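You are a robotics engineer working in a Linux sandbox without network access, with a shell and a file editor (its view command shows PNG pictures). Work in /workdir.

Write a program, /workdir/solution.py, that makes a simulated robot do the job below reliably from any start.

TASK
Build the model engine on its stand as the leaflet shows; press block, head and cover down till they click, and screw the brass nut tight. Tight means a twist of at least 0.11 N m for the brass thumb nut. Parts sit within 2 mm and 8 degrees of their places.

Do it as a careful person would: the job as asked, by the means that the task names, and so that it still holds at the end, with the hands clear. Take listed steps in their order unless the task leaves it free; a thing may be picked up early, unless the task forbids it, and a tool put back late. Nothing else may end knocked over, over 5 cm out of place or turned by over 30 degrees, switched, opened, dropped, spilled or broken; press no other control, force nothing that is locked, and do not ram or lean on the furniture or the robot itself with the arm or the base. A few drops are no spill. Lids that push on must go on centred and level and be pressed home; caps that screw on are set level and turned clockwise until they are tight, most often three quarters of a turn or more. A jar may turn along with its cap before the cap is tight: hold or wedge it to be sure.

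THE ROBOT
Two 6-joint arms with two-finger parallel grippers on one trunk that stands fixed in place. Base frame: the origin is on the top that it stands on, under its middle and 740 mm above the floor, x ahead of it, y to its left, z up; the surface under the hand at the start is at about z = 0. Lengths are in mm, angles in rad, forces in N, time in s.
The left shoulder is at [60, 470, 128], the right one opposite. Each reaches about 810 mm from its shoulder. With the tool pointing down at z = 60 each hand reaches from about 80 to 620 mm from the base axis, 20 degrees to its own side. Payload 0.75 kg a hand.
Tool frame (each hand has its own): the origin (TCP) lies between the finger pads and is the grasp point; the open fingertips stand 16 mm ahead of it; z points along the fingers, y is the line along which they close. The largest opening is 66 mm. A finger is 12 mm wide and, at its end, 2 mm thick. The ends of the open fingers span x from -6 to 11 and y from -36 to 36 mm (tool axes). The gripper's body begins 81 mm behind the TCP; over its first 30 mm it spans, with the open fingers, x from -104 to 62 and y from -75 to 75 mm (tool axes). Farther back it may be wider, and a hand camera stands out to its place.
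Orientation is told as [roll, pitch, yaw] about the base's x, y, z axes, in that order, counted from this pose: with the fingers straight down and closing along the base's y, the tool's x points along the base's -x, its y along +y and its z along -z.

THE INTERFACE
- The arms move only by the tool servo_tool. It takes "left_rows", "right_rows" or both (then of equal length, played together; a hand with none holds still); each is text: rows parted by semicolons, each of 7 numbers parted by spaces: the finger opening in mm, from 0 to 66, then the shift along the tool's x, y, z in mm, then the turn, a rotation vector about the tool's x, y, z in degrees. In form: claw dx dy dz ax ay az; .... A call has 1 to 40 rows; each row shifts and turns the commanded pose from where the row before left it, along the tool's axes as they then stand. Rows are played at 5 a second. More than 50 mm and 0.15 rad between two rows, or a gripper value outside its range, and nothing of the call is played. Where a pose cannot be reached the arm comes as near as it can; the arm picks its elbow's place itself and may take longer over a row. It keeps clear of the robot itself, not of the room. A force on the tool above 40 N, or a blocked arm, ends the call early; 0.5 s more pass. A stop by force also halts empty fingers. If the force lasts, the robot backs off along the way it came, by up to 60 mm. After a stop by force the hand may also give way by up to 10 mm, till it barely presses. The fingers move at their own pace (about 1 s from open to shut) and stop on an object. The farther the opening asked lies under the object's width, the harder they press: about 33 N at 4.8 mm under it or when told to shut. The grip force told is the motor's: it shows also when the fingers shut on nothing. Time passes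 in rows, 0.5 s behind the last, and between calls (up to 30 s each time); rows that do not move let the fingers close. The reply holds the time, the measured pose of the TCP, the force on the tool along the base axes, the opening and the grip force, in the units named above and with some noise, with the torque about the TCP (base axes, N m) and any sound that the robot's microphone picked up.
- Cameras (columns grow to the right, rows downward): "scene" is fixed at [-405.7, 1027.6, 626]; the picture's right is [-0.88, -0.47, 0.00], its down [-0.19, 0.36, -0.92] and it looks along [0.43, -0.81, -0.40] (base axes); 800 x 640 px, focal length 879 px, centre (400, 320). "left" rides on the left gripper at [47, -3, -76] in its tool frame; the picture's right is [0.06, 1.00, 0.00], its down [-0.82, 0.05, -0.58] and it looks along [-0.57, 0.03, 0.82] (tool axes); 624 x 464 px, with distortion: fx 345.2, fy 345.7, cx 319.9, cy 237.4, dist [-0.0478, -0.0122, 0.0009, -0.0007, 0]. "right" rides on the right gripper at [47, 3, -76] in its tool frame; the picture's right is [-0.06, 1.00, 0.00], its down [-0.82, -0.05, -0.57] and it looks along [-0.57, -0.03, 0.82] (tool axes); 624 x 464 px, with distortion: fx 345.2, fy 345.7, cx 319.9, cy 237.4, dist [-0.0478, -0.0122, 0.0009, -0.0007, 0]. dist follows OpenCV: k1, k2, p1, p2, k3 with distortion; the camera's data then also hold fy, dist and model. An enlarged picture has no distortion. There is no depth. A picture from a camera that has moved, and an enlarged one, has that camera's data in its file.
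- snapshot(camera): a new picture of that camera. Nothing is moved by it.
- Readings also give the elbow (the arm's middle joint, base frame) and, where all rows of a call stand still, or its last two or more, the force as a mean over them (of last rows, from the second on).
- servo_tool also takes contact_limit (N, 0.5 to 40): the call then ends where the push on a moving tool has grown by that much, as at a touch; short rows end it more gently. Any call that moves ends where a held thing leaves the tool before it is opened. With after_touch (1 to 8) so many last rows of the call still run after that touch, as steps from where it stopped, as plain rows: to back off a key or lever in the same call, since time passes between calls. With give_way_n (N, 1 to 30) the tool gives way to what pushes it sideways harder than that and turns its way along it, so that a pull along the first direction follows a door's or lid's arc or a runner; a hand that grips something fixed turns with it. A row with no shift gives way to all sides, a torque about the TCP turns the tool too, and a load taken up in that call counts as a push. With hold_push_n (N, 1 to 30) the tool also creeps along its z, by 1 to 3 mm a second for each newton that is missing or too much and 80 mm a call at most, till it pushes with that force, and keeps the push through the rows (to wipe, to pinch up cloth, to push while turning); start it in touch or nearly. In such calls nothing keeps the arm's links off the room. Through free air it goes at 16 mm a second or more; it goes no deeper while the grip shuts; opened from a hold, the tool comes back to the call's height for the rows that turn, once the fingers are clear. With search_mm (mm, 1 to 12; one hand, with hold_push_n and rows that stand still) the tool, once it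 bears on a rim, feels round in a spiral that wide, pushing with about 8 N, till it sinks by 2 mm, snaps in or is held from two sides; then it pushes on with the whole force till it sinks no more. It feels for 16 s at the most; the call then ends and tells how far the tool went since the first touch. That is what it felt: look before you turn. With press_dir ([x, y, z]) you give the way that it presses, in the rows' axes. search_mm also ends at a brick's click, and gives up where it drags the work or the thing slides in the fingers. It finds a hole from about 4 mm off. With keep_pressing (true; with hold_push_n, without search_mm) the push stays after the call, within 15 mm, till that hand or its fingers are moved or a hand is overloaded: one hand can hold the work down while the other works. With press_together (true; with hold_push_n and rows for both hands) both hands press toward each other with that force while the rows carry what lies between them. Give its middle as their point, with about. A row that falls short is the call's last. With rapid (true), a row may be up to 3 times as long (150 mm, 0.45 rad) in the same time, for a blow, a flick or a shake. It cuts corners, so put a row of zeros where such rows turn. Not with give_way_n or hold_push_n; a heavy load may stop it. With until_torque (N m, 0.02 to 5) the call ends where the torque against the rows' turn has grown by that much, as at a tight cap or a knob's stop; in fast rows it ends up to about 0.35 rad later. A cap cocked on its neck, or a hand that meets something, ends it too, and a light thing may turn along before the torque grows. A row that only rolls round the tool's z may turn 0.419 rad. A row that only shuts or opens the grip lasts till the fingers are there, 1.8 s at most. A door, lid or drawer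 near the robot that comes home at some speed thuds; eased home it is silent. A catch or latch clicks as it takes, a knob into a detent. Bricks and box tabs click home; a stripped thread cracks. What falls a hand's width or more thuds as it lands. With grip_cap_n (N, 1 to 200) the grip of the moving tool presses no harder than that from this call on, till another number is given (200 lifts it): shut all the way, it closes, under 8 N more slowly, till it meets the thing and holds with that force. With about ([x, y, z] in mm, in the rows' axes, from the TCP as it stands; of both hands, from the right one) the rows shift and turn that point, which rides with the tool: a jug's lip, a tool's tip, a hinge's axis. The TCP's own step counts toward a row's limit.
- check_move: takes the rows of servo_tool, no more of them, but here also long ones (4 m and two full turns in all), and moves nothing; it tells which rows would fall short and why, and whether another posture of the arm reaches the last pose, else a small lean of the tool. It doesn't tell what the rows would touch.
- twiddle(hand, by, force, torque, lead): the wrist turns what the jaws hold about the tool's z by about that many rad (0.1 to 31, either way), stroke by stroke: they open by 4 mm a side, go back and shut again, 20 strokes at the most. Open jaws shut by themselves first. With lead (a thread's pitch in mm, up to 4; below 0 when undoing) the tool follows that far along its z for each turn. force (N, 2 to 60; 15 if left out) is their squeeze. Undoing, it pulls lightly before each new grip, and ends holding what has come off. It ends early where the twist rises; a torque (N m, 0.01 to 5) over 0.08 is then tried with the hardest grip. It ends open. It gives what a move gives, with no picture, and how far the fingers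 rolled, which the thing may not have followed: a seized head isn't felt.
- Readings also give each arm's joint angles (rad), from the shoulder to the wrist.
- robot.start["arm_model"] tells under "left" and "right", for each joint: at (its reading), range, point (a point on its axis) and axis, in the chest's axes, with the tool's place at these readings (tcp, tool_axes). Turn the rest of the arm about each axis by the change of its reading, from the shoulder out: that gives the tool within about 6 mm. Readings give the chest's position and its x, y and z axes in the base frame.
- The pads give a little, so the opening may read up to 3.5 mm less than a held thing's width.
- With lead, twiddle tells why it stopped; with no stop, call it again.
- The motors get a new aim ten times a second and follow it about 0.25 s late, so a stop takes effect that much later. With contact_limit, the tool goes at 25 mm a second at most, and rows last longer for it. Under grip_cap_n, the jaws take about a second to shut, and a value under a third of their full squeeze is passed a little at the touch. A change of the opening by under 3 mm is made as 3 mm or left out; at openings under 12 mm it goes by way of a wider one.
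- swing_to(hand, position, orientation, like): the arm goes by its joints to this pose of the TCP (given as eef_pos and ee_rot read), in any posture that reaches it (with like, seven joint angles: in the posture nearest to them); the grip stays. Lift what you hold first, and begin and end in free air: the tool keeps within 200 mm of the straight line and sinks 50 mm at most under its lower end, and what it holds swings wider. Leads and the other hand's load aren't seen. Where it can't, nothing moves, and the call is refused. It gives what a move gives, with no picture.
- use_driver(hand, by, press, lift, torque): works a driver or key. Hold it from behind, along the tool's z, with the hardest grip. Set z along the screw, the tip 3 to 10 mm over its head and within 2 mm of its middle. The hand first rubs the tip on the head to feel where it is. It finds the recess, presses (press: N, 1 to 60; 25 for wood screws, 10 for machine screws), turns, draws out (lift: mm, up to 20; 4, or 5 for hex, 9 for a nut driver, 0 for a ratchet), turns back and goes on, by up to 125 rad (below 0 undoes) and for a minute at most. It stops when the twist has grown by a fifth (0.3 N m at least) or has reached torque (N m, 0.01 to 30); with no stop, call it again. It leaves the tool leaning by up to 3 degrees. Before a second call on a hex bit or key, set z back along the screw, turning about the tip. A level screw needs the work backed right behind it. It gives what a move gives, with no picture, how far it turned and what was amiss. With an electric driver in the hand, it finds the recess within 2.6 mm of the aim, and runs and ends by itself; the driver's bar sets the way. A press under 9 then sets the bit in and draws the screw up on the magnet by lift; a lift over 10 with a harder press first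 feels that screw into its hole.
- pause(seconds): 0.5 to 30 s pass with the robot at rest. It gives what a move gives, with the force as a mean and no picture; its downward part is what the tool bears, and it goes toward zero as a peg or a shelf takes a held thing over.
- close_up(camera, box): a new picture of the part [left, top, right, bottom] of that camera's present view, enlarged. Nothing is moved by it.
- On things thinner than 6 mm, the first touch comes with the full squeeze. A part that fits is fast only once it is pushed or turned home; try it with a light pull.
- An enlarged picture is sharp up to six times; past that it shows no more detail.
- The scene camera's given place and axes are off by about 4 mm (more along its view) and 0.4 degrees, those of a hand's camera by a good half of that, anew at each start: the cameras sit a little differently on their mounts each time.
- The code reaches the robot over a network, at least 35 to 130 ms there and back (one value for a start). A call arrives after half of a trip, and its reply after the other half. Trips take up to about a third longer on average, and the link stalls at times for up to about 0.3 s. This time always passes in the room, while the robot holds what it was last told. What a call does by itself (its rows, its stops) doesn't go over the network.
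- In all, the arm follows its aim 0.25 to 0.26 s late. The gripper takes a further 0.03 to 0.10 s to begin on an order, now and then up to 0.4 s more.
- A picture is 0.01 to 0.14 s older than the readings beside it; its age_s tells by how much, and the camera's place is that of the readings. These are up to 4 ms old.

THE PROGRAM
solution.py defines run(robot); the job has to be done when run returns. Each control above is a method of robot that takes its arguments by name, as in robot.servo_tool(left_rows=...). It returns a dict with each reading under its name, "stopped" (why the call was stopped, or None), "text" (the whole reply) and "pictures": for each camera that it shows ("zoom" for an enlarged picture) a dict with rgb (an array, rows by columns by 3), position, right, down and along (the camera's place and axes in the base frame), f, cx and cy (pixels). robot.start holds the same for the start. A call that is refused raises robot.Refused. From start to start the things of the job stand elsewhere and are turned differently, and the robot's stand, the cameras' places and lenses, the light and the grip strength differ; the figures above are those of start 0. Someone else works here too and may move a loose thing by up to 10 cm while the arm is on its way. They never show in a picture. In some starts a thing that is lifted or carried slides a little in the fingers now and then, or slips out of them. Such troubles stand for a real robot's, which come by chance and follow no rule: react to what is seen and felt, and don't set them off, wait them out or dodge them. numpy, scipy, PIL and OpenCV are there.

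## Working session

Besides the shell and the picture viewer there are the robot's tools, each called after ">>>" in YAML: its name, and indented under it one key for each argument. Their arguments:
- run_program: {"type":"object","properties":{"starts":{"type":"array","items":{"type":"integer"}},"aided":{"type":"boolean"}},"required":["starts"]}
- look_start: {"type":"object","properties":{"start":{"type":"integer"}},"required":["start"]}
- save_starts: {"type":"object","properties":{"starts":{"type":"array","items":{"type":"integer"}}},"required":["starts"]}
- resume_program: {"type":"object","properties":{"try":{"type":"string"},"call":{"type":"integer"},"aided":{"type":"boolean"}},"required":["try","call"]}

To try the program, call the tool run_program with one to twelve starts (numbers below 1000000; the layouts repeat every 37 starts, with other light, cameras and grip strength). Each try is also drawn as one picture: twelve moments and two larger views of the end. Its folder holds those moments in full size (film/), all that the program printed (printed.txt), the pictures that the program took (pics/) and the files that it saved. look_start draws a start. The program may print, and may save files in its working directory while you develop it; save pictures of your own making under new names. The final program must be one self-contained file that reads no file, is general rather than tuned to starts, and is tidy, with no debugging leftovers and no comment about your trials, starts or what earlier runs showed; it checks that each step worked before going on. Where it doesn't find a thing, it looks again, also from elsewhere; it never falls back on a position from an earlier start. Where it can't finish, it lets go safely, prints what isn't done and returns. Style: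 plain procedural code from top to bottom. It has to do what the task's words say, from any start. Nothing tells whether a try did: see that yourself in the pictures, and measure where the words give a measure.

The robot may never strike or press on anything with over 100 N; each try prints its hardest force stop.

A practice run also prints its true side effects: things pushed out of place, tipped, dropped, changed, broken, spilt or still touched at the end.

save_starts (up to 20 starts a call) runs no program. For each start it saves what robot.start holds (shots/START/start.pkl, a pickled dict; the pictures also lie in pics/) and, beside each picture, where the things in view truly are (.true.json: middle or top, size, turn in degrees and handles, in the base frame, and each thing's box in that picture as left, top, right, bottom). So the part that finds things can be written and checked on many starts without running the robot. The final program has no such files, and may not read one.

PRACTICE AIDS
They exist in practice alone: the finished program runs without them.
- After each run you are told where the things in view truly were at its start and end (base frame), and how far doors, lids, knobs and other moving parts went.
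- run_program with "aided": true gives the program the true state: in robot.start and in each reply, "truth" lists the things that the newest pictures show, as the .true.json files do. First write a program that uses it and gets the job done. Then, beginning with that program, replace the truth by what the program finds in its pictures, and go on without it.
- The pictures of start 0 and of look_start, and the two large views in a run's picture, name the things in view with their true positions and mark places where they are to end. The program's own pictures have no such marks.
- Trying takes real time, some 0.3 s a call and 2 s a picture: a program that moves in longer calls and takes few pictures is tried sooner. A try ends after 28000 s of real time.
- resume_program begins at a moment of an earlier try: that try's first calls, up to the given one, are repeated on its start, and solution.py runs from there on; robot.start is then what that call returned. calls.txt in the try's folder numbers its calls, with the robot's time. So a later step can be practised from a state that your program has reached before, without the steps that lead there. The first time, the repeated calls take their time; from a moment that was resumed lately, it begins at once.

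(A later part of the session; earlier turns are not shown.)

```bash
cd /workdir && cat src/30_vision.py src/40_arm.py
```

```text
# ---------------------------------------------------------------------------------------------------------------------
# Pictures, and fitting poses to their edges
# ---------------------------------------------------------------------------------------------------------------------

def make_view(picture):
    axes = Rotation.from_matrix(np.array([picture["right"], picture["down"], picture["along"]]).T).as_matrix()
    rgb = np.asarray(picture["rgb"], np.float32)
    return Record(T=pose(axes, picture["position"]), rgb=rgb, free=np.ones(rgb.shape[:2], np.float32),
                  mat=0 * rgb[..., 0], screens=[], focal=np.array([picture["f"], picture.get("fy", picture["f"])]),
                  centre=np.array([picture["cx"], picture["cy"]]) - 0.5, lens=np.array(picture.get("dist", np.zeros(5))))


def project(view, P):
    Q = (P - view.T[:3, 3]) @ view.T[:3, :3]
    depth = np.maximum(Q[..., 2], 1e-3)
    x, y = Q[..., 0] / depth, Q[..., 1] / depth
    if view.lens.any():
        k1, k2, p1, p2 = view.lens[:4]
        x, y = np.clip(x, -9, 9), np.clip(y, -9, 9)
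        r2 = np.minimum(x * x + y * y, 2.2)
        gain = 1 + k1 * r2 + k2 * r2 * r2 + 2 * p1 * y + 2 * p2 * x
        x, y = x * gain + p2 * r2, y * gain + p1 * r2
    return np.stack([x, y], -1) * view.focal + view.centre


def sight(view, pixels):
    """The directions in which these pixels look."""
    flat = (np.reshape(pixels, (-1, 1, 2)) - view.centre) / view.focal
    flat = cv2.undistortPoints(flat, np.eye(3), view.lens)[:, 0]
    return unit(np.c_[flat, np.ones(len(flat))]) @ view.T[:3, :3].T


def sample(image, pixels):
    grid = np.clip(pixels, -9, 9999).reshape(len(pixels), -1, 2).astype(np.float32) if pixels.size else None
    values = cv2.remap(image, grid, None, cv2.INTER_LINEAR) if pixels.size else np.zeros(0)
    return values.reshape(pixels.shape[:-1] + image.shape[2:])


def open_share(P, eye, things, grow=-0.2):
    """The share of the way from the eye to each point that the things leave open."""
    way, share = unit(eye - P), np.ones(len(P))
    for thing in things:
        form, back = SHAPES[thing.kind], inv(thing.T)
        ahead = point(thing.T, form.middle) - eye
        near = ahead @ ahead - (way @ ahead) ** 2 < (form.radius + grow) ** 2
        if near.any():
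            entries = pierce(form.solids, apply(back, [eye]), apply(back, P[near]), grow)
            share[near] = np.minimum(share[near], entries.min(0))
    return share


def hidden(P, eye, things):
    return open_share(P, eye, things) < 1


def marks_in(view, shown, others=()):
    """The marks of the shown things that this view can see: rows of point, direction and look."""
    eye, rows = view.T[:3, 3], []
    for thing in shown:
        form, T = SHAPES[thing.kind], thing.T
        marks = np.vstack([form.marks, contours(form.solids, point(inv(T), eye))])
        rows.append(np.c_[apply(T, marks[:, :3]), marks[:, 3:6] @ T[:3, :3].T, marks[:, 6]])
    marks = np.vstack(rows)
    pixels = project(view, marks[:, :3])
    marks = marks[(sample(view.free, pixels) > 0.99) & ((marks[:, 6] != LIGHT_LINE) | (sample(view.mat, pixels) > 0.9))]
    marks = marks[abs(np.sum(unit(eye - marks[:, :3]) * marks[:, 3:6], 1)) < 0.96]
    return marks[~hidden(marks[:, :3], eye, [*shown, *others, *view.screens])]


def edges_near(view, marks, pivot, doubt):
    """For each mark: its travel across itself for a motion, and the places and strengths of the edges beside it."""
    P, look = marks[:, :3], marks[:, 6:]
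    at = project(view, P)
    slopes = np.stack([project(view, P + 0.05 * axis) - at for axis in np.eye(3)], 1) / 0.05
    along = unit(np.einsum("ni,nij->nj", marks[:, 3:6], slopes))
    across = along[:, ::-1] * [1, -1]
    scale = np.maximum(1, 0.17 * view.focal[0] / norm(P - view.T[:3, 3], axis=1))[:, None]
    rate = np.einsum("nij,nj->ni", slopes, across) / scale
    J = np.c_[rate, np.cross(P - pivot, rate)]
    reach = np.clip(2.5 * np.percentile(np.sqrt(np.sum(J @ doubt * J, 1)), 80), 3, 45)
    steps = np.arange(-int(reach) - 3, int(reach) + 3.1, 0.5)
    path = at[:, None] + (across * scale)[:, None] * steps[:, None]
    sideways = along * scale * np.where(look == LIGHT_LINE, 1.8, 0.9)
    colours = sum(sample(view.rgb, path + k * sideways[:, None]) for k in range(-2, 3)) / 5
    slope = norm(gaussian_filter1d(colours, 1.4, axis=1, order=1), axis=-1) / 2.2
    bend = gaussian_filter1d(colours.mean(-1), 2.4, axis=1, order=2, truncate=6) * 4
    strength = np.where(look == EDGE, slope, np.where(look == DARK_LINE, bend / 2, -1.5 * bend * sample(view.mat, path)))
    clear = gaussian_filter1d(sample(view.free, path), 1.5, axis=1) > 0.95
    before, here, after = strength[:, 3:-5], strength[:, 4:-4], strength[:, 5:-3]
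    peaks = np.where((here > before) & (here >= after) & (here > 0.3) & clear[:, 4:-4], here, 0)
    places = steps[4:-4] + np.clip(0.25 * (after - before) / np.maximum(2 * here - before - after, 1e-6), -1, 1)
    best = np.argsort(-peaks, axis=1)[:, :3 + int(reach / 6)]
    peaks = np.take_along_axis(peaks, best, 1)
    return J, np.take_along_axis(places, best, 1), peaks ** 2 / (1 + peaks ** 2)


def best_motion(J, places, strengths, so_far, doubt, starts):
    """The motion that lays most marks on edges, with its covariance and each mark's support."""
    stiffness = np.linalg.inv(doubt)
    tries = np.random.default_rng(len(J)).normal(size=(starts, 6)) @ np.linalg.cholesky(doubt).T
    tries[0] = 0
    widest = np.clip(0.3 * np.sqrt(np.sum(J @ doubt * J, 1)).mean(), 1.2, 6) if starts > 1 else 1.2
    products = (J[:, :, None] * J[:, None]).reshape(-1, 36)
    for width in np.geomspace(widest, 0.6, 8):
        misses = places - (tries @ J.T)[..., None]
        pulls = strengths * np.exp(-0.5 * np.minimum((misses / width) ** 2, 60))
        nearest = pulls.argmax(-1)[..., None]
        support, miss = (np.take_along_axis(a, nearest, -1)[..., 0] for a in (pulls, misses))
        strain = (tries + so_far) @ stiffness
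        keep = np.argsort(np.sum(strain * (tries + so_far), 1) * 0.3 - support.sum(1))[:(len(tries) + 1) // 2]
        weights = support[keep] / (0.6 * width + 0.15) ** 2
        firmness = (weights @ products).reshape(-1, 6, 6) + stiffness
        tries = tries[keep] + np.linalg.solve(firmness, ((weights * miss[keep]) @ J - strain[keep])[..., None])[..., 0]
    return tries[0], np.linalg.inv(firmness[0]), support[keep[0]]


def fit(observe, T, doubt, sense=1, starts=96):
    """Fits a pose to edges. observe(T) lists pairs of view and marks; sense is -1 where the camera is what moves."""
    result = Record(T=T, doubt=doubt, support=0.0, share=0.0)
    for window, count in [(doubt, starts), (doubt / 6, starts // 8 + 1)] * (starts > 0) + [(doubt * 0, 1)]:
        now = result.T
        found = [edges_near(view, marks, now[:3, 3], window) for view, marks in observe(now) if len(marks)]
        if not found:
            break
        most = max(places.shape[1] for _, places, _ in found)
        J = np.vstack([sense * rates for rates, _, _ in found])
        places, strengths = (np.vstack([np.pad(f[k], ((0, 0), (0, most - f[k].shape[1]))) for f in found])
                             for k in (1, 2))
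        motion, left, support = best_motion(J, places, strengths, offset(T, now), doubt, count)
        result = Record(T=nudge(now, motion), doubt=left, support=support.sum(), share=support.mean())
    return result


def fit_thing(kind, T, views, doubt, others=(), starts=96):
    return fit(lambda at: [(view, marks_in(view, [Record(kind=kind, T=at)], others)) for view in views],
               T, doubt, starts=starts)


# ---------------------------------------------------------------------------------------------------------------------
# The arms: where the motors say the tool is, where it truly is, and what it may touch
# ---------------------------------------------------------------------------------------------------------------------

JOINTS = [0, 1, 3, 4, 5, 6]
FRICTION = np.array([2.3, 13, 6, 2, 3, 2.5]) / 1000  # How far each joint trails its aim.
DROOP = np.array([0, -8, 0, 0, 0, 0]) / 1000  # How far each aim has to lead at rest.
STIFFNESS = np.array([45, 265, 227, 15, 37, 10]) * 1000  # N mm for each rad.
PAD, TIP = np.array([2.5, 0, 10]), np.array([2.5, 0, 15.3])
ROUGH_BASE = pose(rot(Z * np.pi / 2), (0, -290, TABLE))

# What parts the true pose from the told one: the shoulder's pose, the tool's offset, the joints' zeros and their sag,
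# and a small drift that holds only near the present posture.
SHOULDER, TOOL, ZEROS, SAG, DRIFT = slice(0, 6), slice(6, 12), slice(12, 16), slice(16, 20), slice(20, 26)
ERROR_DOUBT = np.diag(np.repeat([50, 70, 4, 0.01, 0.07, 4, 0.05, 0.025, 0.01, 0.6, 0.0025],
                                [1, 1, 1, 2, 1, 3, 3, 4, 4, 3, 3]) ** 2)


def read_pose(reply, hand):
    return pose(Rotation.from_euler("xyz", reply[hand + "_ee_rot"]).as_matrix() @ DOWN, reply[hand + "_eef_pos"])


def make_arm(robot, hand, things):
    model = robot.start["arm_model"][hand]
    _, shoulder, _, elbow, _, wrist, _ = np.array(model["point"], float)
    upper = elbow - shoulder
    low, high = np.array(model["range"])[JOINTS].T
    arm = Record(robot=robot, hand=hand, things=things, held=None, claw=66.0, berth=0.0, gain=np.ones(3),
                 shoulder=shoulder + robot.start["chest position"], upper=norm(upper), fore=norm(wrist - elbow),
                 tool=norm(model["tcp"] - wrist), crook=np.arctan2(upper @ np.cross(model["axis"][1], Z), upper[2]) - model["at"][1],
                 low=np.maximum(low + 0.08, [-2.3, -0.4, 0.45, -2.3, 0.25, -9]),
                 high=np.minimum(high - 0.08, [2.3, 9, 2.8, 2.3, 9, 9]),
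                 owed=np.eye(4), bias=DROOP, error=np.zeros(len(ERROR_DOUBT)), doubt=ERROR_DOUBT.copy())
    take_readings(arm, robot.start)
    arm.aim = arm.last_seen = arm.q
    return arm


def take_readings(arm, reply):
    arm.reply, arm.width = reply, reply[arm.hand + "_width"]
    arm.q = backward(arm, shift(*-arm.shoulder) @ read_pose(reply, arm.hand))


def elbow_pose(arm, q):
    upper = rot(Z * q[..., :1]) @ rot(Y * (q[..., 1:2] + arm.crook))
    return pose(upper @ rot(Y * (q[..., 2:3] - arm.crook)), upper[..., 2] * arm.upper)


def forward(arm, q):
    """The told pose of the tool at these joint angles, counted from the shoulder."""
    wrist = rot(Z * q[..., 3:4]) @ rot(Y * q[..., 4:5]) @ rot(Z * q[..., 5:6])
    return elbow_pose(arm, q) @ pose(wrist, Z * arm.fore + wrist[..., 2] * arm.tool)


def backward(arm, T):
    wrist = T[..., :3, 3] - T[..., :3, 2] * arm.tool
    x, y, z = np.moveaxis(wrist, -1, 0)
    bend = np.arccos(np.clip((x * x + y * y + z * z - arm.upper ** 2 - arm.fore ** 2) / (2 * arm.upper * arm.fore), -1, 1))
    lean = np.arctan2(np.hypot(x, y), z) - np.arctan2(arm.fore * np.sin(bend), arm.upper + arm.fore * np.cos(bend))
    q = np.stack([np.arctan2(y, x), lean - arm.crook, bend + arm.crook], -1)
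    W = inv(elbow_pose(arm, q)) @ T
    return np.concatenate([q, np.stack([np.arctan2(W[..., 1, 2], W[..., 0, 2]), angle(W[..., :3, 2], Z),
                                        np.arctan2(W[..., 2, 1], -W[..., 2, 0])], -1)], -1)


def bending(arm, q, error):
    """How far the joints stand from their readings; the sag grows with the tool's lever about each."""
    levers = forward(arm, q[..., None, :] + 1e-3 * np.eye(6)[1:5])[..., 2, 3] - forward(arm, q)[..., 2, 3, None]
    return (error[..., ZEROS] + error[..., SAG] * levers / 0.3) @ np.eye(6)[1:5]


def mounts(arm, error):
    return nudge(ROUGH_BASE @ shift(*arm.shoulder), error[..., SHOULDER]), nudge(np.eye(4), error[..., TOOL])


def tool_pose(arm, q=None, error=None):
    """Where the tool truly is."""
    q, error = arm.q if q is None else q, arm.error if error is None else error
    shoulder, tool = mounts(arm, error)
    return nudge(shoulder @ forward(arm, q + bending(arm, q, error)) @ tool, error[..., DRIFT])


def posture(arm, T):
    """The joint readings at which the tool truly has this pose."""
    shoulder, tool = mounts(arm, arm.error)
    q = backward(arm, inv(shoulder) @ nudge(T, -arm.error[DRIFT]) @ inv(tool))
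    return q - bending(arm, q - bending(arm, q, arm.error), arm.error)


def leeway(arm, q):
    """How far the joints are from their limits and the hand from the arm's foot; negative where it is out of reach."""
    aloof = norm(apply(forward(arm, q), [(0, 0, -60), (-52, 0, -107)]) + 97 * Z, axis=-1) - (188, 165)
    return np.minimum(np.minimum(q - arm.low, arm.high - q).min(-1), (aloof.min(-1) - arm.berth) / 100)


def hand_balls(width):
    """The gripper as rows of centre and radius."""
    balls = [(0, y, -88, 26) for y in range(-57, 58, 19)] + [(0, 0, z, 42) for z in (-125, -160, -200)]
    balls += [(53, 0, -85, 17), (30, 0, -92, 24), (-48, 0, -108, 30), (-90, -14, -118, 26), (-90, 14, -118, 26)]
    for back in 1.2, 3.5, 6, 9, 13, 18, 24, 31, 40, 50, 62, 76:
        low, _, _, high = finger_corners(width, back)
        radius = (high[1] - low[1]) / 2
        balls += [(x, s * (low[1] + radius), low[2], 1.1 * radius)
                  for s in SIDES for x in np.linspace(low[0] + 0.8 * radius, high[0] - 0.8 * radius, 3)]
    return np.array(balls, float)


def gaps(centres, radii, things, far=30.0):
    """For each thing and each set of balls, the least gap between them."""
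    result = np.full((len(things), len(centres)), far)
    for row, thing in zip(result, things):
        form, local = SHAPES[thing.kind], apply(inv(thing.T), centres)
        sets, balls = np.nonzero((abs(local - form.middle) - form.half).max(-1) < radii + far)
        if len(sets):
            np.minimum.at(row, sets, distance(form.solids, local[sets, balls]) - radii[balls])
    return result


def others(things, *but):
    return [thing for thing in things if not any(thing is one for one in but)]


def body(arm):
    """The arm as things that may hide or hinder."""
    tool = tool_pose(arm)
    fingers = [tool @ shift(2.5, 0, 0) @ turn(Z * half) @ shift(-2.5, arm.width / 2, 0) for half in (0, np.pi)]
    return [*[Record(kind="finger", T=T) for T in fingers], Record(kind="palm", T=tool),
            Record(kind="forearm", T=mounts(arm, arm.error)[0] @ elbow_pose(arm, arm.q))]


def hand_gaps(arm, postures, width, things, far=30.0):
    balls = hand_balls(width)
    forearm = apply(mounts(arm, arm.error)[0] @ elbow_pose(arm, postures), Z * [[120], [180], [240]])
    centres = np.concatenate([apply(tool_pose(arm, postures), balls[:, :3]), forearm], 1)
    return gaps(centres, np.r_[balls[:, 3], 45, 45, 45], things, far)


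def clearance(arm, postures):
    """The room round the hand, as it is open and with what it holds, at each posture."""
    things = others(arm.things, arm.held) + body(arm.other)
    room = hand_gaps(arm, postures, max(arm.width, arm.claw), things).min(0)
    if arm.held:
        skin = apply(tool_pose(arm, postures) @ arm.hold, SHAPES[arm.held.kind].skin[:400, :3])
        room = np.minimum(room, gaps(skin, np.full(skin.shape[1], 2.0), things).min(0))
    return room


# ---------------------------------------------------------------------------------------------------------------------
# Moving
# ---------------------------------------------------------------------------------------------------------------------

class Setback(Exception):
    """A step did not go as meant."""


def strides(poses):
    """The rows needed between each pose and the next."""
    motions = offset(poses[:-1], poses[1:])
    return np.maximum(norm(motions[..., :3], axis=-1) / 42, norm(motions[..., 3:], axis=-1) / 0.13)


def paced(arm, corners, pace, ease=1):
    """Postures along straight lines between the corners, pace rows apart, slower at the ends if eased."""
    dense = np.vstack([np.linspace(a, b, 13) for a, b in zip(corners, corners[1:])])
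    along = np.r_[0, np.cumsum(strides(forward(arm, dense)) + 1e-9)]
    count = int(along[-1] / pace) + ease
    speeds = np.minimum(np.minimum(np.arange(1, count + 1), np.arange(count, 0, -1)), ease)
    stops = np.r_[0, np.cumsum(speeds)] * along[-1] / speeds.sum()
    return np.stack([np.interp(stops, along, joint) for joint in dense.T], 1)


def fall_short(arm):
    """The arm has shied from the robot's own body: gives that a wider berth, and commands the pose that it is in."""
    place, turns, joints = (arm.reply[arm.hand + name] for name in ("_eef_pos", "_ee_rot", "_joint angles"))
    arm.aim, arm.bias, arm.berth = arm.q, DROOP, arm.berth + 6 * (leeway(arm, arm.q) < 0.25)
    take_readings(arm, arm.robot.swing_to(hand=arm.hand, position=place, orientation=turns, like=joints))
    raise Setback(f"the {arm.hand} arm does not reach there")


def row_for(arm, step):
    """One row as text. The robot takes tenths of a mm and hundredths of a degree; the rest is carried to the next row."""
    step = arm.owed @ step
    shifts, turns = step[:3, 3].round(1), np.degrees(rotvec(step[:3, :3])).round(2)
    arm.owed = inv(pose(rot(np.radians(turns)), shifts)) @ step
    return " ".join(f"{number:.2f}" for number in (arm.claw, *shifts, *turns))


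def play(arm, aims, **options):
    """Sends the commanded pose through these postures. Tells whether it got through without a stop."""
    poses = forward(arm, np.array(aims))
    rows = [row_for(arm, step) for step in inv(poses[:-1]) @ poses[1:]]
    for first in range(0, len(rows), 40):
        take_readings(arm, arm.robot.servo_tool(**{arm.hand + "_rows": "; ".join(rows[first:first + 40])}, **options))
        arm.aim = aims[:first + 41][-1]
        if "out of reach" in arm.reply["text"]:
            fall_short(arm)
        if arm.reply["stopped"]:
            for one in arm, arm.other:  # A stop puts the aims of both arms where they are.
                take_readings(one, arm.reply)
                one.aim, one.bias = one.q, DROOP
            break
    thing = arm.held
    if thing:
        thing.T = tool_pose(arm) @ arm.hold
        if arm.width < arm.span - 5 or "left the tool" in (arm.reply["stopped"] or ""):
            arm.held, thing.astray = None, True
            raise Setback(f"the {thing.kind} has slipped from the fingers")
    return not arm.reply["stopped"]


def follow(arm, corners, pace=1.0, free=True, **options):
    """Takes the joints through the corners. Each aim leads by the friction, and by a bias that is learnt in free air."""
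    aims, at = [arm.aim], arm.q
    for q in corners:
        moves = abs(q - at) > 0.0005
        aims += [np.where(moves, end + arm.bias + FRICTION * np.sign(q - at), aims[-1]) for end in (at, q)]
        at = np.where(moves, q, at)
    asked = at != arm.q
    through = play(arm, paced(arm, aims, pace, 3 if pace > 0.25 else 2), **options)
    if free and not through:
        raise Setback(f"the {arm.hand} arm was stopped: {arm.reply['stopped']}")
    if free:
        lesson = (0.5 if pace < 0.3 else 0.3) * asked * np.clip(at - arm.q, -0.03, 0.03)
        arm.bias = np.clip(arm.bias + lesson, -0.04, 0.04)
    return through


def slide(arm, goal, pace=0.4, **options):
    """Moves the tool in a straight line, as far as the arm reaches."""
    here = tool_pose(arm)
    count = 1 + int(5 * strides(np.array([here, goal]))[0])
    corners = posture(arm, nudge(here, np.linspace(0, offset(here, goal), count + 1)[1:]))
    able = np.minimum.accumulate(leeway(arm, corners)) >= min(-0.07, leeway(arm, arm.q))
    return follow(arm, [arm.q, *corners[able]], pace, **options)


def travel(arm, goal, beside=False):
    """Goes to a posture by the quickest clear way. The other arm makes room, unless this one is to work beside it."""
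    if not beside and (tool_pose(arm, goal)[0, 3] - tool_pose(arm.other)[0, 3]) * np.sign(arm.shoulder[1]) > -380:
        park(arm.other)
    shares = np.sort(DICE.uniform(-0.4, 1.4, (200, 2, 1)).clip(0, 1), 1)
    lifts = DICE.uniform(0, 1, (200, 2, 3)) @ [[0, -0.7, 0, 0, 0.3, 0], [0, 0, -0.6, 0, 0.3, 0], [0, -0.3, 0.3, 0, 0, 0]]
    lifts[::3] = DICE.normal((0, -0.5, 0.5, 0, 0, 0), (0.3, 0.2, 0.3, 0.4, 0.4, 0.6), (67, 1, 6))
    vias = arm.q + (goal - arm.q) * shares + lifts * np.linspace(0, 1.1, 200)[:, None, None]
    ways = np.array([[arm.q, *pair, goal] for pair in vias.clip(arm.low, arm.high)])
    ends = np.minimum(clearance(arm, np.array([arm.q, goal])) - 2, 20)
    best = (-7, None)
    for way in ways[np.argsort(strides(forward(arm, ways.swapaxes(0, 1))).sum(0))]:
        path = paced(arm, way, 0.4)
        gone = 2.5 * np.arange(len(path))
        spare = (clearance(arm, path) - np.minimum(np.minimum(ends[0] + gone, ends[1] + gone[::-1]), 24)).min()
        spare = min(spare, 100 * (leeway(arm, path).min() - min(leeway(arm, arm.q), 0)) + 1)
        best = max(best, (spare, way), key=lambda pair: pair[0])
        if spare >= 0:
            break
    if best[1] is None:
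        raise Setback(f"there is no clear way for the {arm.hand} arm")
    follow(arm, best[1][1:], 0.8 if arm.held else 1.0)


def park(arm):
    """Takes the arm out of the other's way."""
    goal = np.array([-0.35 * np.sign(arm.shoulder[1]), -0.3, 1.75, 0, 1.55, arm.q[5]])
    if abs(goal - arm.q).max() > 0.1:
        travel(arm, goal, beside=True)


def trim(arm, goal, spots):
    """How far the spots (tool frame) are from where the goal puts them, and the posture that brings them there.

    The shoulder sticks worst, so it stays still if a slight lean of the tool will do instead.
    """
    spots = np.vstack([spots, np.mean(spots, 0) + 25 * np.eye(3), np.mean(spots, 0) - 25 * np.eye(3)])
    weights = np.array([1, 1, 0.35]) / np.sqrt(len(spots))
    misses = (apply(tool_pose(arm, arm.q + 1e-4 * np.eye(7, 6, -1)), spots) - apply(goal, spots)) * weights
    miss, J = misses[0].ravel(), (misses[1:] - misses[0]).reshape(6, -1).T / 1e-4
    change = -np.linalg.pinv(J * [1, 0, 1, 1, 1, 1]) @ miss
    if norm(miss + J @ change) > 0.22:
        change = -np.linalg.pinv(J) @ miss
    return norm(miss), arm.q + change


def settle(arm, goal, spots, within=0.45):
    """Corrects the tool's pose in small steps, till the spots (tool frame) are where the goal puts them."""
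    loads = [arm.reply[arm.hand + "_ft_force"][2]]
    for count in range(10):
        miss, q = trim(arm, goal, spots)
        dbg('  miss %.2f' % miss)
        if miss < within * 1.08 ** count:
            break
        if miss > 15 or leeway(arm, q) < -0.07:
            raise Setback(f"the {arm.hand} arm does not reach that far")
        follow(arm, [q], 0.2)
        loads.append(arm.reply[arm.hand + "_ft_force"][2])
        if min(loads[-2:]) > 14:
            raise Setback(f"something is under the {arm.hand} hand")


def sweeps(arm, spot):
    """How a spot (tool frame) moves with each joint."""
    return np.diff(point(tool_pose(arm, arm.q + 1e-4 * np.tri(7, 6, -1)), spot), axis=0) / 1e-4


def push(arm, rest, force):
    """Aims beyond the resting aim, so that the fingertips press straight down with this force."""
    return play(arm, paced(arm, [arm.aim, rest - force * sweeps(arm, TIP)[:, 2] / STIFFNESS], 0.1))


def set_claw(arm, width, **options):
    arm.claw = float(np.clip(width, 0, 66))
    for _ in range(4):
        before = arm.width
        play(arm, [arm.aim] * 3, **options)
        if min(abs(arm.width - before), abs(arm.width - arm.claw)) < 0.5:
            break
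```

```bash
cd /workdir && cat src/80_hand.py
```

```text
# ---------------------------------------------------------------------------------------------------------------------
# Handling a part
# ---------------------------------------------------------------------------------------------------------------------

def reach_for(arm, thing, take, opening):
    """Brings the open fingers to the part, with a last look on the way."""
    grip = inv(thing.T) @ take
    travel(arm, posture(arm, take @ shift(0, 0, -40)))
    views = [look_at(arm, thing).close]
    found = refit(thing, [thing.T], grip[:3, 3], spread((1.2, 1.2, 0.5), (0.008, 0.008, 0.02)), views, arm.things)
    if found.share + likeness(thing.kind, found.T[None], views)[0][0] / 2 < 0.48:
        raise Setback(f"the {thing.kind} has moved")
    thing.T, take = found.T, found.T @ grip
    set_claw(arm, opening)
    slide(arm, take @ shift(0, 0, -16), 0.25)
    settle(arm, take @ shift(0, 0, -16), [PAD], 1.3)
    close_in(arm, take)


def close_in(arm, take):
    """Goes the last bit to the part. Should the fingertips touch down a little early, a higher grip will do."""
    bias = arm.bias
    with contextlib.suppress(Setback):
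        slide(arm, take, 0.15)
        settle(arm, take, [PAD], 0.8)
    miss = point(tool_pose(arm), PAD) - point(take, PAD)
    dbg('take', offset(tool_pose(arm), take) * MR)
    if norm(miss) > 3 or arm.reply[arm.hand + "_ft_force"][2] > 14:
        arm.bias = bias
        slide(arm, shift(0, 0, 0.5) @ tool_pose(arm), 0.15, free=False)
        dbg('EASED', offset(tool_pose(arm), take) * MR, arm.reply[arm.hand + "_ft_force"])
    if norm((point(tool_pose(arm), PAD) - point(take, PAD)) / (6, 6, 5.5)) > 1:
        raise Setback(f"something is in the way of the {arm.hand} hand")


def grasp(arm, thing, hold, width):
    """Shuts the fingers on the part and lifts it."""
    set_claw(arm, 0, grip_cap_n=FITS[thing.kind].squeeze)
    dbg('width', arm.width, arm.reply[arm.hand + '_grip_force'])
    if abs(arm.width + 1 - width) > 4:
        raise Setback(f"the fingers missed the {thing.kind}")
    arm.held, arm.hold, arm.span = thing, hold, arm.width
    slide(arm, shift(0, 0, 45) @ tool_pose(arm), 0.2)


def pick(thing, way):
    meant = inv(way.take) @ thing.T
    reach_for(way.arm, thing, way.take, way.opening)
    miss = offset(meant, inv(tool_pose(way.arm)) @ thing.T)
    grasp(way.arm, thing, nudge(meant, miss * [1, 0, 1, 0, 1, 0]), way.width)


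def hook_block(arms, block):
    """Takes up the block where it lies on its side, too wide for the fingers, and tells which arm has it.

    One finger reaches into a bore and tips the block up, till the other can shut on the wall beside that bore.
    """
    up, things, ways = np.sign(block.T[2, 1]), others(arms[0].things, block), []
    edge = block.T @ shift(0, -27 * up, 0)
    for arm, x, heading, slant in itertools.product(arms, BORES[1:3], (0, np.pi), np.linspace(0.55, 1.05, 6)):
        R = rot(-up * slant * X) @ leaning(heading, 0)
        rim = np.array([x, 7.5 * up, 66])
        take = block.T @ pose(R, rim - R @ (2.5, -33 * up * np.sign(R[1, 1]), 3))
        tipped = edge @ turn(-up * np.r_[np.linspace(0, slant - 0.5, 4), slant][:, None] * X) @ inv(edge) @ block.T
        arc = pose(p=point(tipped[:-1], rim) - point(block.T, rim)) @ take
        cost = strain(arm, arc, 66, things).max() + 3 * slant - part_gaps("block", shift(0, 0, 5) @ tipped, things).min() / 4
        grip = pose(leaning(heading, 0), (x, 18 * up, 57) - leaning(heading, 0) @ PAD)
        ways.append(Record(cost=cost, arm=arm, arc=arc, hold=inv(grip), slant=slant))
    way = min(ways, key=lambda one: one.cost)
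    dbg('HOOK', way.cost, way.arm.hand, way.slant)
    if way.cost > 60:
        raise Setback("there is no room to tip the block up")
    reach_for(way.arm, block, way.arc[0], 66)
    start = tool_pose(way.arm)
    follow(way.arm, posture(way.arm, start @ inv(way.arc[0]) @ way.arc[1:]), 0.08, free=False)
    grasp(way.arm, block, way.hold, 18)
    return way.arm


def watch(arm, thing):
    """Brings the camera to where it sees, from the side, the part that the other hand holds."""
    targets, screens = np.tile(centre(thing), (1500, 1)), body(arm.other)
    q = outlooks(arm, targets, DICE.uniform(260, 460, (1500, 1)), 110, (-1.0, -0.3))
    q = q[hand_gaps(arm, q, 66, screens, 90.0).min(0) > 80][:80]
    if len(q):
        worth, ways = prospects(arm, q, thing, others(arm.things, thing) + screens)
        sidelong = np.minimum(abs(ways @ tool_pose(arm.other)[:3, 1]), 0.7)
        with contextlib.suppress(Setback):
            travel(arm, q[np.argmax(worth + 3 * sidelong - ways[:, 2])], beside=True)


def check_hold(arm):
    """Measures how the part sits in the fingers, with both cameras: it may have slid. Tells whether that is clear."""
    looks = [look_at(arm, arm.held), look_at(arm.other, arm.held)]
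    views = [look.close for look in looks[:1 + looks[1].located]]
    thing, pad, pivot = arm.held, tool_pose(arm) @ shift(*PAD), point(inv(arm.hold), PAD)
    doubt = spread((2.5, 0.6, 2.5), (0.02, 0.08, 0.02), pad[:3, :3])
    guesses = pad @ turn(Y * np.array([[0], [-0.22], [0.22], [-0.44], [0.44]])) @ inv(pad) @ thing.T
    found = refit(thing, guesses, pivot, doubt, views, arm.things)
    if found.share < 0.42:
        slid = pad @ nudge(FLAT, DICE.normal(size=(3000, 6)) * (7, 0, 7, 0, 0.6, 0)) @ inv(pad) @ thing.T
        guesses = slid[np.argsort(-likeness(thing.kind, slid, views, 120)[0])[:10]]
        found = refit(thing, [found.T, *guesses], pivot, doubt, views, arm.things)
    if found.share > 0.3:
        thing.T, arm.hold = found.T, inv(tool_pose(arm)) @ found.T
    return found.share > 0.3


def placings(arm, goal):
    """The tool poses that put the held part at the goal, and the strain of each."""
    tools = spins(arm.held.kind, goal) @ inv(arm.hold)
    return tools, strain(arm, tools, arm.width + 5, others(arm.things, arm.held))


def aligned(arm, goal, tool):
    """The tool's pose, near the given one, at which the held part is at the goal."""
    if arm.held.kind in BOXES:
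        return goal @ inv(arm.hold)
    R = (tool @ arm.hold)[:3, :3]
    return pose(swing(R[:, 2], goal[:3, 2]) @ R, goal[:3, 3]) @ inv(arm.hold)


def realigned(arm, goal, tool, fussy):
    """The same, after a look at how the part is held."""
    if not check_hold(arm) and fussy:
        raise Setback(f"it is not clear how the {arm.held.kind} sits in the fingers")
    tool = aligned(arm, goal, tool)
    if strain(arm, tool, arm.width + 3, others(arm.things, arm.held)) > 100:
        raise Setback(f"the {arm.held.kind} has slid too far in the fingers")
    return tool


def descend(arm, tool, feet, height):
    """Lets the held part down to so high over its goal, and tells how far its feet then are from their places."""
    if not follow(arm, [trim(arm, shift(0, 0, height) @ tool, feet)[1]], 0.06, free=False):
        raise Setback(f"the {arm.held.kind} has met something hard")
    dbg('down', height, offset(tool, tool_pose(arm)) * MR, arm.reply[arm.hand + '_ft_force'][2], arm.reply['stopped'] or '', arm.reply.get('heard', ''), 'feet', (apply(tool_pose(arm), feet) - apply(tool, feet)).mean(0))
    return (apply(tool_pose(arm), feet) - apply(tool, feet)).mean(0)


def lower(arm, goal, entry):
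    """Lines the held part up, so high over the goal, and lets it down. Tells whether it got there."""
    tool, feet = aligned(arm, goal, tool_pose(arm)), apply(arm.hold, FITS[arm.held.kind].feet)
    for wander in 0.9, 1.0, 1.2, 1.5:
        settle(arm, shift(0, 0, entry + 2.5) @ tool, feet)
        miss = descend(arm, tool, feet, entry - 3)
        if norm(miss[:2]) < wander or miss[2] < entry - 3:
            break
    for height in np.linspace(entry - 3, -1.2, 2 + entry // 10)[1:]:
        if miss[2] > 0.5:
            miss = descend(arm, tool, feet, height)
        if miss[2] > height + 5.5:
            return False
    if miss[2] < 1.2:
        return True
    check_hold(arm)
    feet = FITS[arm.held.kind].feet
    dbg('high', (apply(arm.held.T, feet) - apply(goal, feet)).ravel())
    return (apply(arm.held.T, feet) - apply(goal, feet))[:, 2].max() < 5.5


def ease_grip(arm):
    """Slackens the grip by degrees: a sudden release may jolt the engine, and throw the boots out of it."""
    for cap in 12, 7, 5, 3:
        set_claw(arm, 0, grip_cap_n=cap)


def back_off(arm):
    slide(arm, tool_pose(arm) @ shift(0, 0, -40), 0.2)
    set_claw(arm, 66)


def let_go(arm):
    """Opens the fingers, so that they have no less room outside than inside, and draws them back."""
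    thing, arm.held = arm.held, None
    if thing and FITS[thing.kind].squeeze >= 12:
        ease_grip(arm)
    spares = np.arange(2.75, 9)
    room = np.hstack([hand_gaps(arm, arm.q[None], arm.width + 2 * spare, others(arm.things, thing)) for spare in spares])
    able = np.minimum.accumulate((room > np.minimum(room[:, :1] - 0.5, spares)).all(0))
    dbg('spare', spares[able][-1])
    set_claw(arm, arm.width + 2 * spares[able][-1])
    back_off(arm)


def put(arm, goal, entry=4, fussy=False):
    """Takes the held part to the goal, which it starts to enter from so high, and lets go.

    If not fussy, wherever it touches down will do.
    """
    tools, costs = placings(arm, goal)
    dbg('put', costs.min())
    if costs.min() > 60:
        raise Setback(f"the {arm.held.kind} cannot be put there as it is held")
    tool = tools[np.argmin(costs + rows_to(arm, posture(arm, tools)) / 30)]
    travel(arm, posture(arm, shift(0, 0, entry + 30) @ tool))
    watch(arm.other, arm.held)
    tool = realigned(arm, goal, tool, fussy)
    slide(arm, shift(0, 0, entry + 30) @ tool, 0.2)
    settle(arm, shift(0, 0, entry + 30) @ tool, [PAD], 3)
    for stray in 0, 0, 0, 0.8, 1.2, 1.5:
        slide(arm, shift(0, 0, entry + 7) @ tool, 0.2)
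        before, tool = tool, realigned(arm, goal, tool, fussy)
        steady = norm(offset(before, tool) / np.repeat([5, 0.1], 3)) < 1
        if steady and (lower(arm, shift(*stray * unit(DICE.normal(size=2)), 0) @ goal, entry) or not fussy):
            return let_go(arm)
    raise Setback(f"the {arm.held.kind} does not go in")


def set_aside(arm):
    """Puts the held part down on a free patch of the mat: the way it rests best, or else as the grip allows."""
    kind = arm.held.kind
    slide(arm, shift(0, 0, 30) @ tool_pose(arm), 0.2)
    for rests in FITS[kind].rests, [turn(Y * np.pi / 4 * (kind not in BOXES))], [pose(arm.held.T[:3, :3])]:
        places = clear_places(arm.held, arm.things, rests, 24)
        costs = [placings(arm, place)[1].min() for place in places]
        if min(costs, default=np.inf) < 30:
            return put(arm, places[np.argmin(costs)])
    raise Setback(f"there is no room to put the {arm.held.kind} down")


# ---------------------------------------------------------------------------------------------------------------------
# Pressing and screwing
# ---------------------------------------------------------------------------------------------------------------------

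# How high over a part's origin the fingertips press on it, and how far apart.
TOPS = dict(crank=(13.6, 11), block=(66, 38), piston=(23, 0), head=(24, 40), cam=(3.5, 0), cover=(28.6, 28), boot=(13, 0))
TIGHT = 0.16  # N m: the twist asked for, and enough over it to make up for the readings' noise.
FREE_THREAD = 36.75  # The stud takes six turns of the nut; for this much of them it runs free of the air cleaner.


def press(arms, thing):
    """Presses on the part's top with the fingertips, ever harder, till it is down. Tells whether it clicked."""
    top, width = TOPS[thing.kind]
    down = -np.inf if thing.kind in BOXES else on_engine(arms[0].things, thing.seat)[2, 3] + top + 1.6
    headings = np.arange(0, 2 * np.pi, np.pi if thing.kind in BOXES else np.pi / 6)
    R = on_engine(arms[0].things, FLAT)[:3, :3] @ leaning(*np.meshgrid(headings, (-0.2, 0, 0.2))).reshape(-1, 3, 3)
    tools = pose(R, thing.T[:3, 3] + Z * top - R @ TIP)
    costs = np.array([strain(arm, shift(0, 0, 4) @ tools, width, arm.things) for arm in arms])
    side, k = np.unravel_index(costs.argmin(), costs.shape)
    arm, tool = arms[side], tools[k]
    dbg('touch', arm.hand, costs.min(), tool[:3, 2])
    if costs.min() > 200:
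        raise Setback("there is no room for the fingers to press")
    travel(arm, posture(arm, tool @ shift(0, 0, -40)))
    locate(arm, picture(arm))
    set_claw(arm, width)
    slide(arm, shift(0, 0, 7) @ tool, 0.2)
    settle(arm, shift(0, 0, 5) @ tool, [TIP], 0.9)
    slide(arm, shift(0, 0, -1) @ tool, 0.06, free=False)
    rest = arm.aim
    for force in (10, 17, 23, 28, 33, 38) if thing.kind in BOXES else (10, 17, 23, 28):
        through = push(arm, rest, force)
        clicked = "snap" in arm.reply.get("heard", "")
        dbg('press', force, tool_pose(arm)[:3, 3], arm.reply.get('heard', ''), arm.reply['stopped'] or '', arm.reply[arm.hand + '_ft_force'])
        if clicked or not through or point(tool_pose(arm), TIP)[2] < down:
            break
    push(arm, rest, 0)
    back_off(arm)
    return clicked


def straddle(arms, spot):
    """Brings the open fingers of the handier arm over the nut, nearly upright, and tells which arm that is.

    A straight elbow makes the hand's height unsteady, so a slight lean is worth while to bend it.
    """
    R = leaning(*np.meshgrid(np.arange(24) * np.pi / 12, np.linspace(-0.16, 0.16, 9))).reshape(-1, 3, 3)
    tools, costs = pose(R, spot + 15 * Z - R @ PAD), []
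    for arm in arms:
        q = posture(arm, tools)
        cost = 60 * angle(R[:, :, 2], -Z) ** 2 + 3 / (q[:, 2] - 0.15) + (q[:, 5] / 1.8) ** 8 - mat_in_view(arm, q)
        costs.append(np.where(leeway(arm, q) > 0, cost, np.inf))
    if np.min(costs) == np.inf:
        raise Setback("the nut is out of reach")
    side, k = np.unravel_index(np.argmin(costs), np.shape(costs))
    arm = arms[side]
    dbg('SCREW', arm.hand, np.min(costs), tools[k, :3, 2], posture(arm, tools[k]))
    travel(arm, posture(arm, tools[k]) + (0, -0.1, 0.08, 0, 0.02, 0))
    locate(arm, picture(arm))
    set_claw(arm, 35)
    slide(arm, tools[k], 0.15)
    settle(arm, shift(0, 0, -4) @ tools[k], [PAD], 1.5)
    return arm


def rolled(arm, spot, roll):
    """Postures that lead to this roll with the pads at the spot. The shoulder, which sticks, has no part in it."""
    q = np.c_[np.tile(arm.q[:5], (7, 1)), np.linspace(arm.q[5], roll, 8)[1:]]
    q[:, 2:5] += (spot - point(tool_pose(arm, q), PAD)) @ inv(sweeps(arm, PAD)[2:5])
    return q


def feel_nut(arm, spot):
    """Moves the spot after the nut, which has centred the shut fingers on itself."""
    if arm.width < 22:
        raise Setback("the fingers have missed the nut")
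    tool = tool_pose(arm)
    spot[:2] += 0.7 * tool[:2, 1] * ((point(tool, PAD) - spot)[:2] @ tool[:2, 1])


def grip_nut(arm, spot, roll):
    """Opens the fingers, rolls them back and shuts them on the nut, too lightly to rock the engine."""
    set_claw(arm, 35)
    for _ in range(6):
        follow(arm, rolled(arm, spot, roll), 0.9)
        if norm((point(tool_pose(arm), PAD) - spot) / (1.3, 1.3, 2.5)) < 1:
            break
    set_claw(arm, 0, grip_cap_n=3)
    feel_nut(arm, spot)


def turn_nut(arm, spot, by):
    """Turns the nut clockwise, and gives the twist that the wrist then bears."""
    aims = rolled(arm, spot - Z, arm.q[5] + by) + arm.bias
    aims[:, :2] = arm.aim[:2]
    play(arm, paced(arm, [arm.aim, *aims], 0.9))
    torques = [reply[arm.hand + "_torque"] for reply in (arm.reply, arm.robot.pause(seconds=0.5))]
    dbg('turn %.2f'%by, 'w', arm.width, (point(tool_pose(arm), PAD) - spot).round(1), 'tw %.2f'%(-np.mean(torques, 0) @ read_pose(arm.reply, arm.hand)[:3, 2]), arm.reply.get('heard') or '', (arm.reply['stopped'] or '')[28:42], [(*map(int, t['centre']), int(t['yaw'])) for t in LOG.robot.truth if 'nut' in t['name']], [int(t['yaw']) for t in LOG.robot.truth if 'boot' in t['name']])
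    return -np.mean(torques, 0) @ read_pose(arm.reply, arm.hand)[:3, 2]


def twist_nut(arm, spot, idle):
    """Turns the nut on in small steps with a firm grip. Tells whether the twist has grown well over the idle one."""
    for cap in 8, 16, 200:
        set_claw(arm, 0, grip_cap_n=cap)
    feel_nut(arm, spot)
    start, twist = arm.q[5], 0.0
    for _ in range(16):
        twist = turn_nut(arm, spot, min(TIGHT + 0.07 - twist, 0.2)) - idle
        if twist > TIGHT or arm.q[5] - start > (1.7 if twist > 0.05 else 0.92):
            break
    ease_grip(arm)
    return twist > TIGHT


def screw(arms, nut):
    """Runs the nut down with light strokes, and does the last bit with firm ones. Tells whether it is tight."""
    spot = point(on_engine(arms[0].things, nut.seat), 5 * Z)
    arm = straddle(arms, spot)
    middle, idle = arm.q[5], [0.04]
    while nut.turned < FREE_THREAD - 0.1:
        stroke = min(2.1, FREE_THREAD - nut.turned)
        grip_nut(arm, spot, middle - 1.05)
        nut.turned += stroke
        idle.append(turn_nut(arm, spot, stroke))
        feel_nut(arm, spot)
    for _ in range(10):
        grip_nut(arm, spot, middle - 0.52)
        if twist_nut(arm, spot, np.clip(np.median(idle), 0.03, 0.08)):
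            return True
    return False
```

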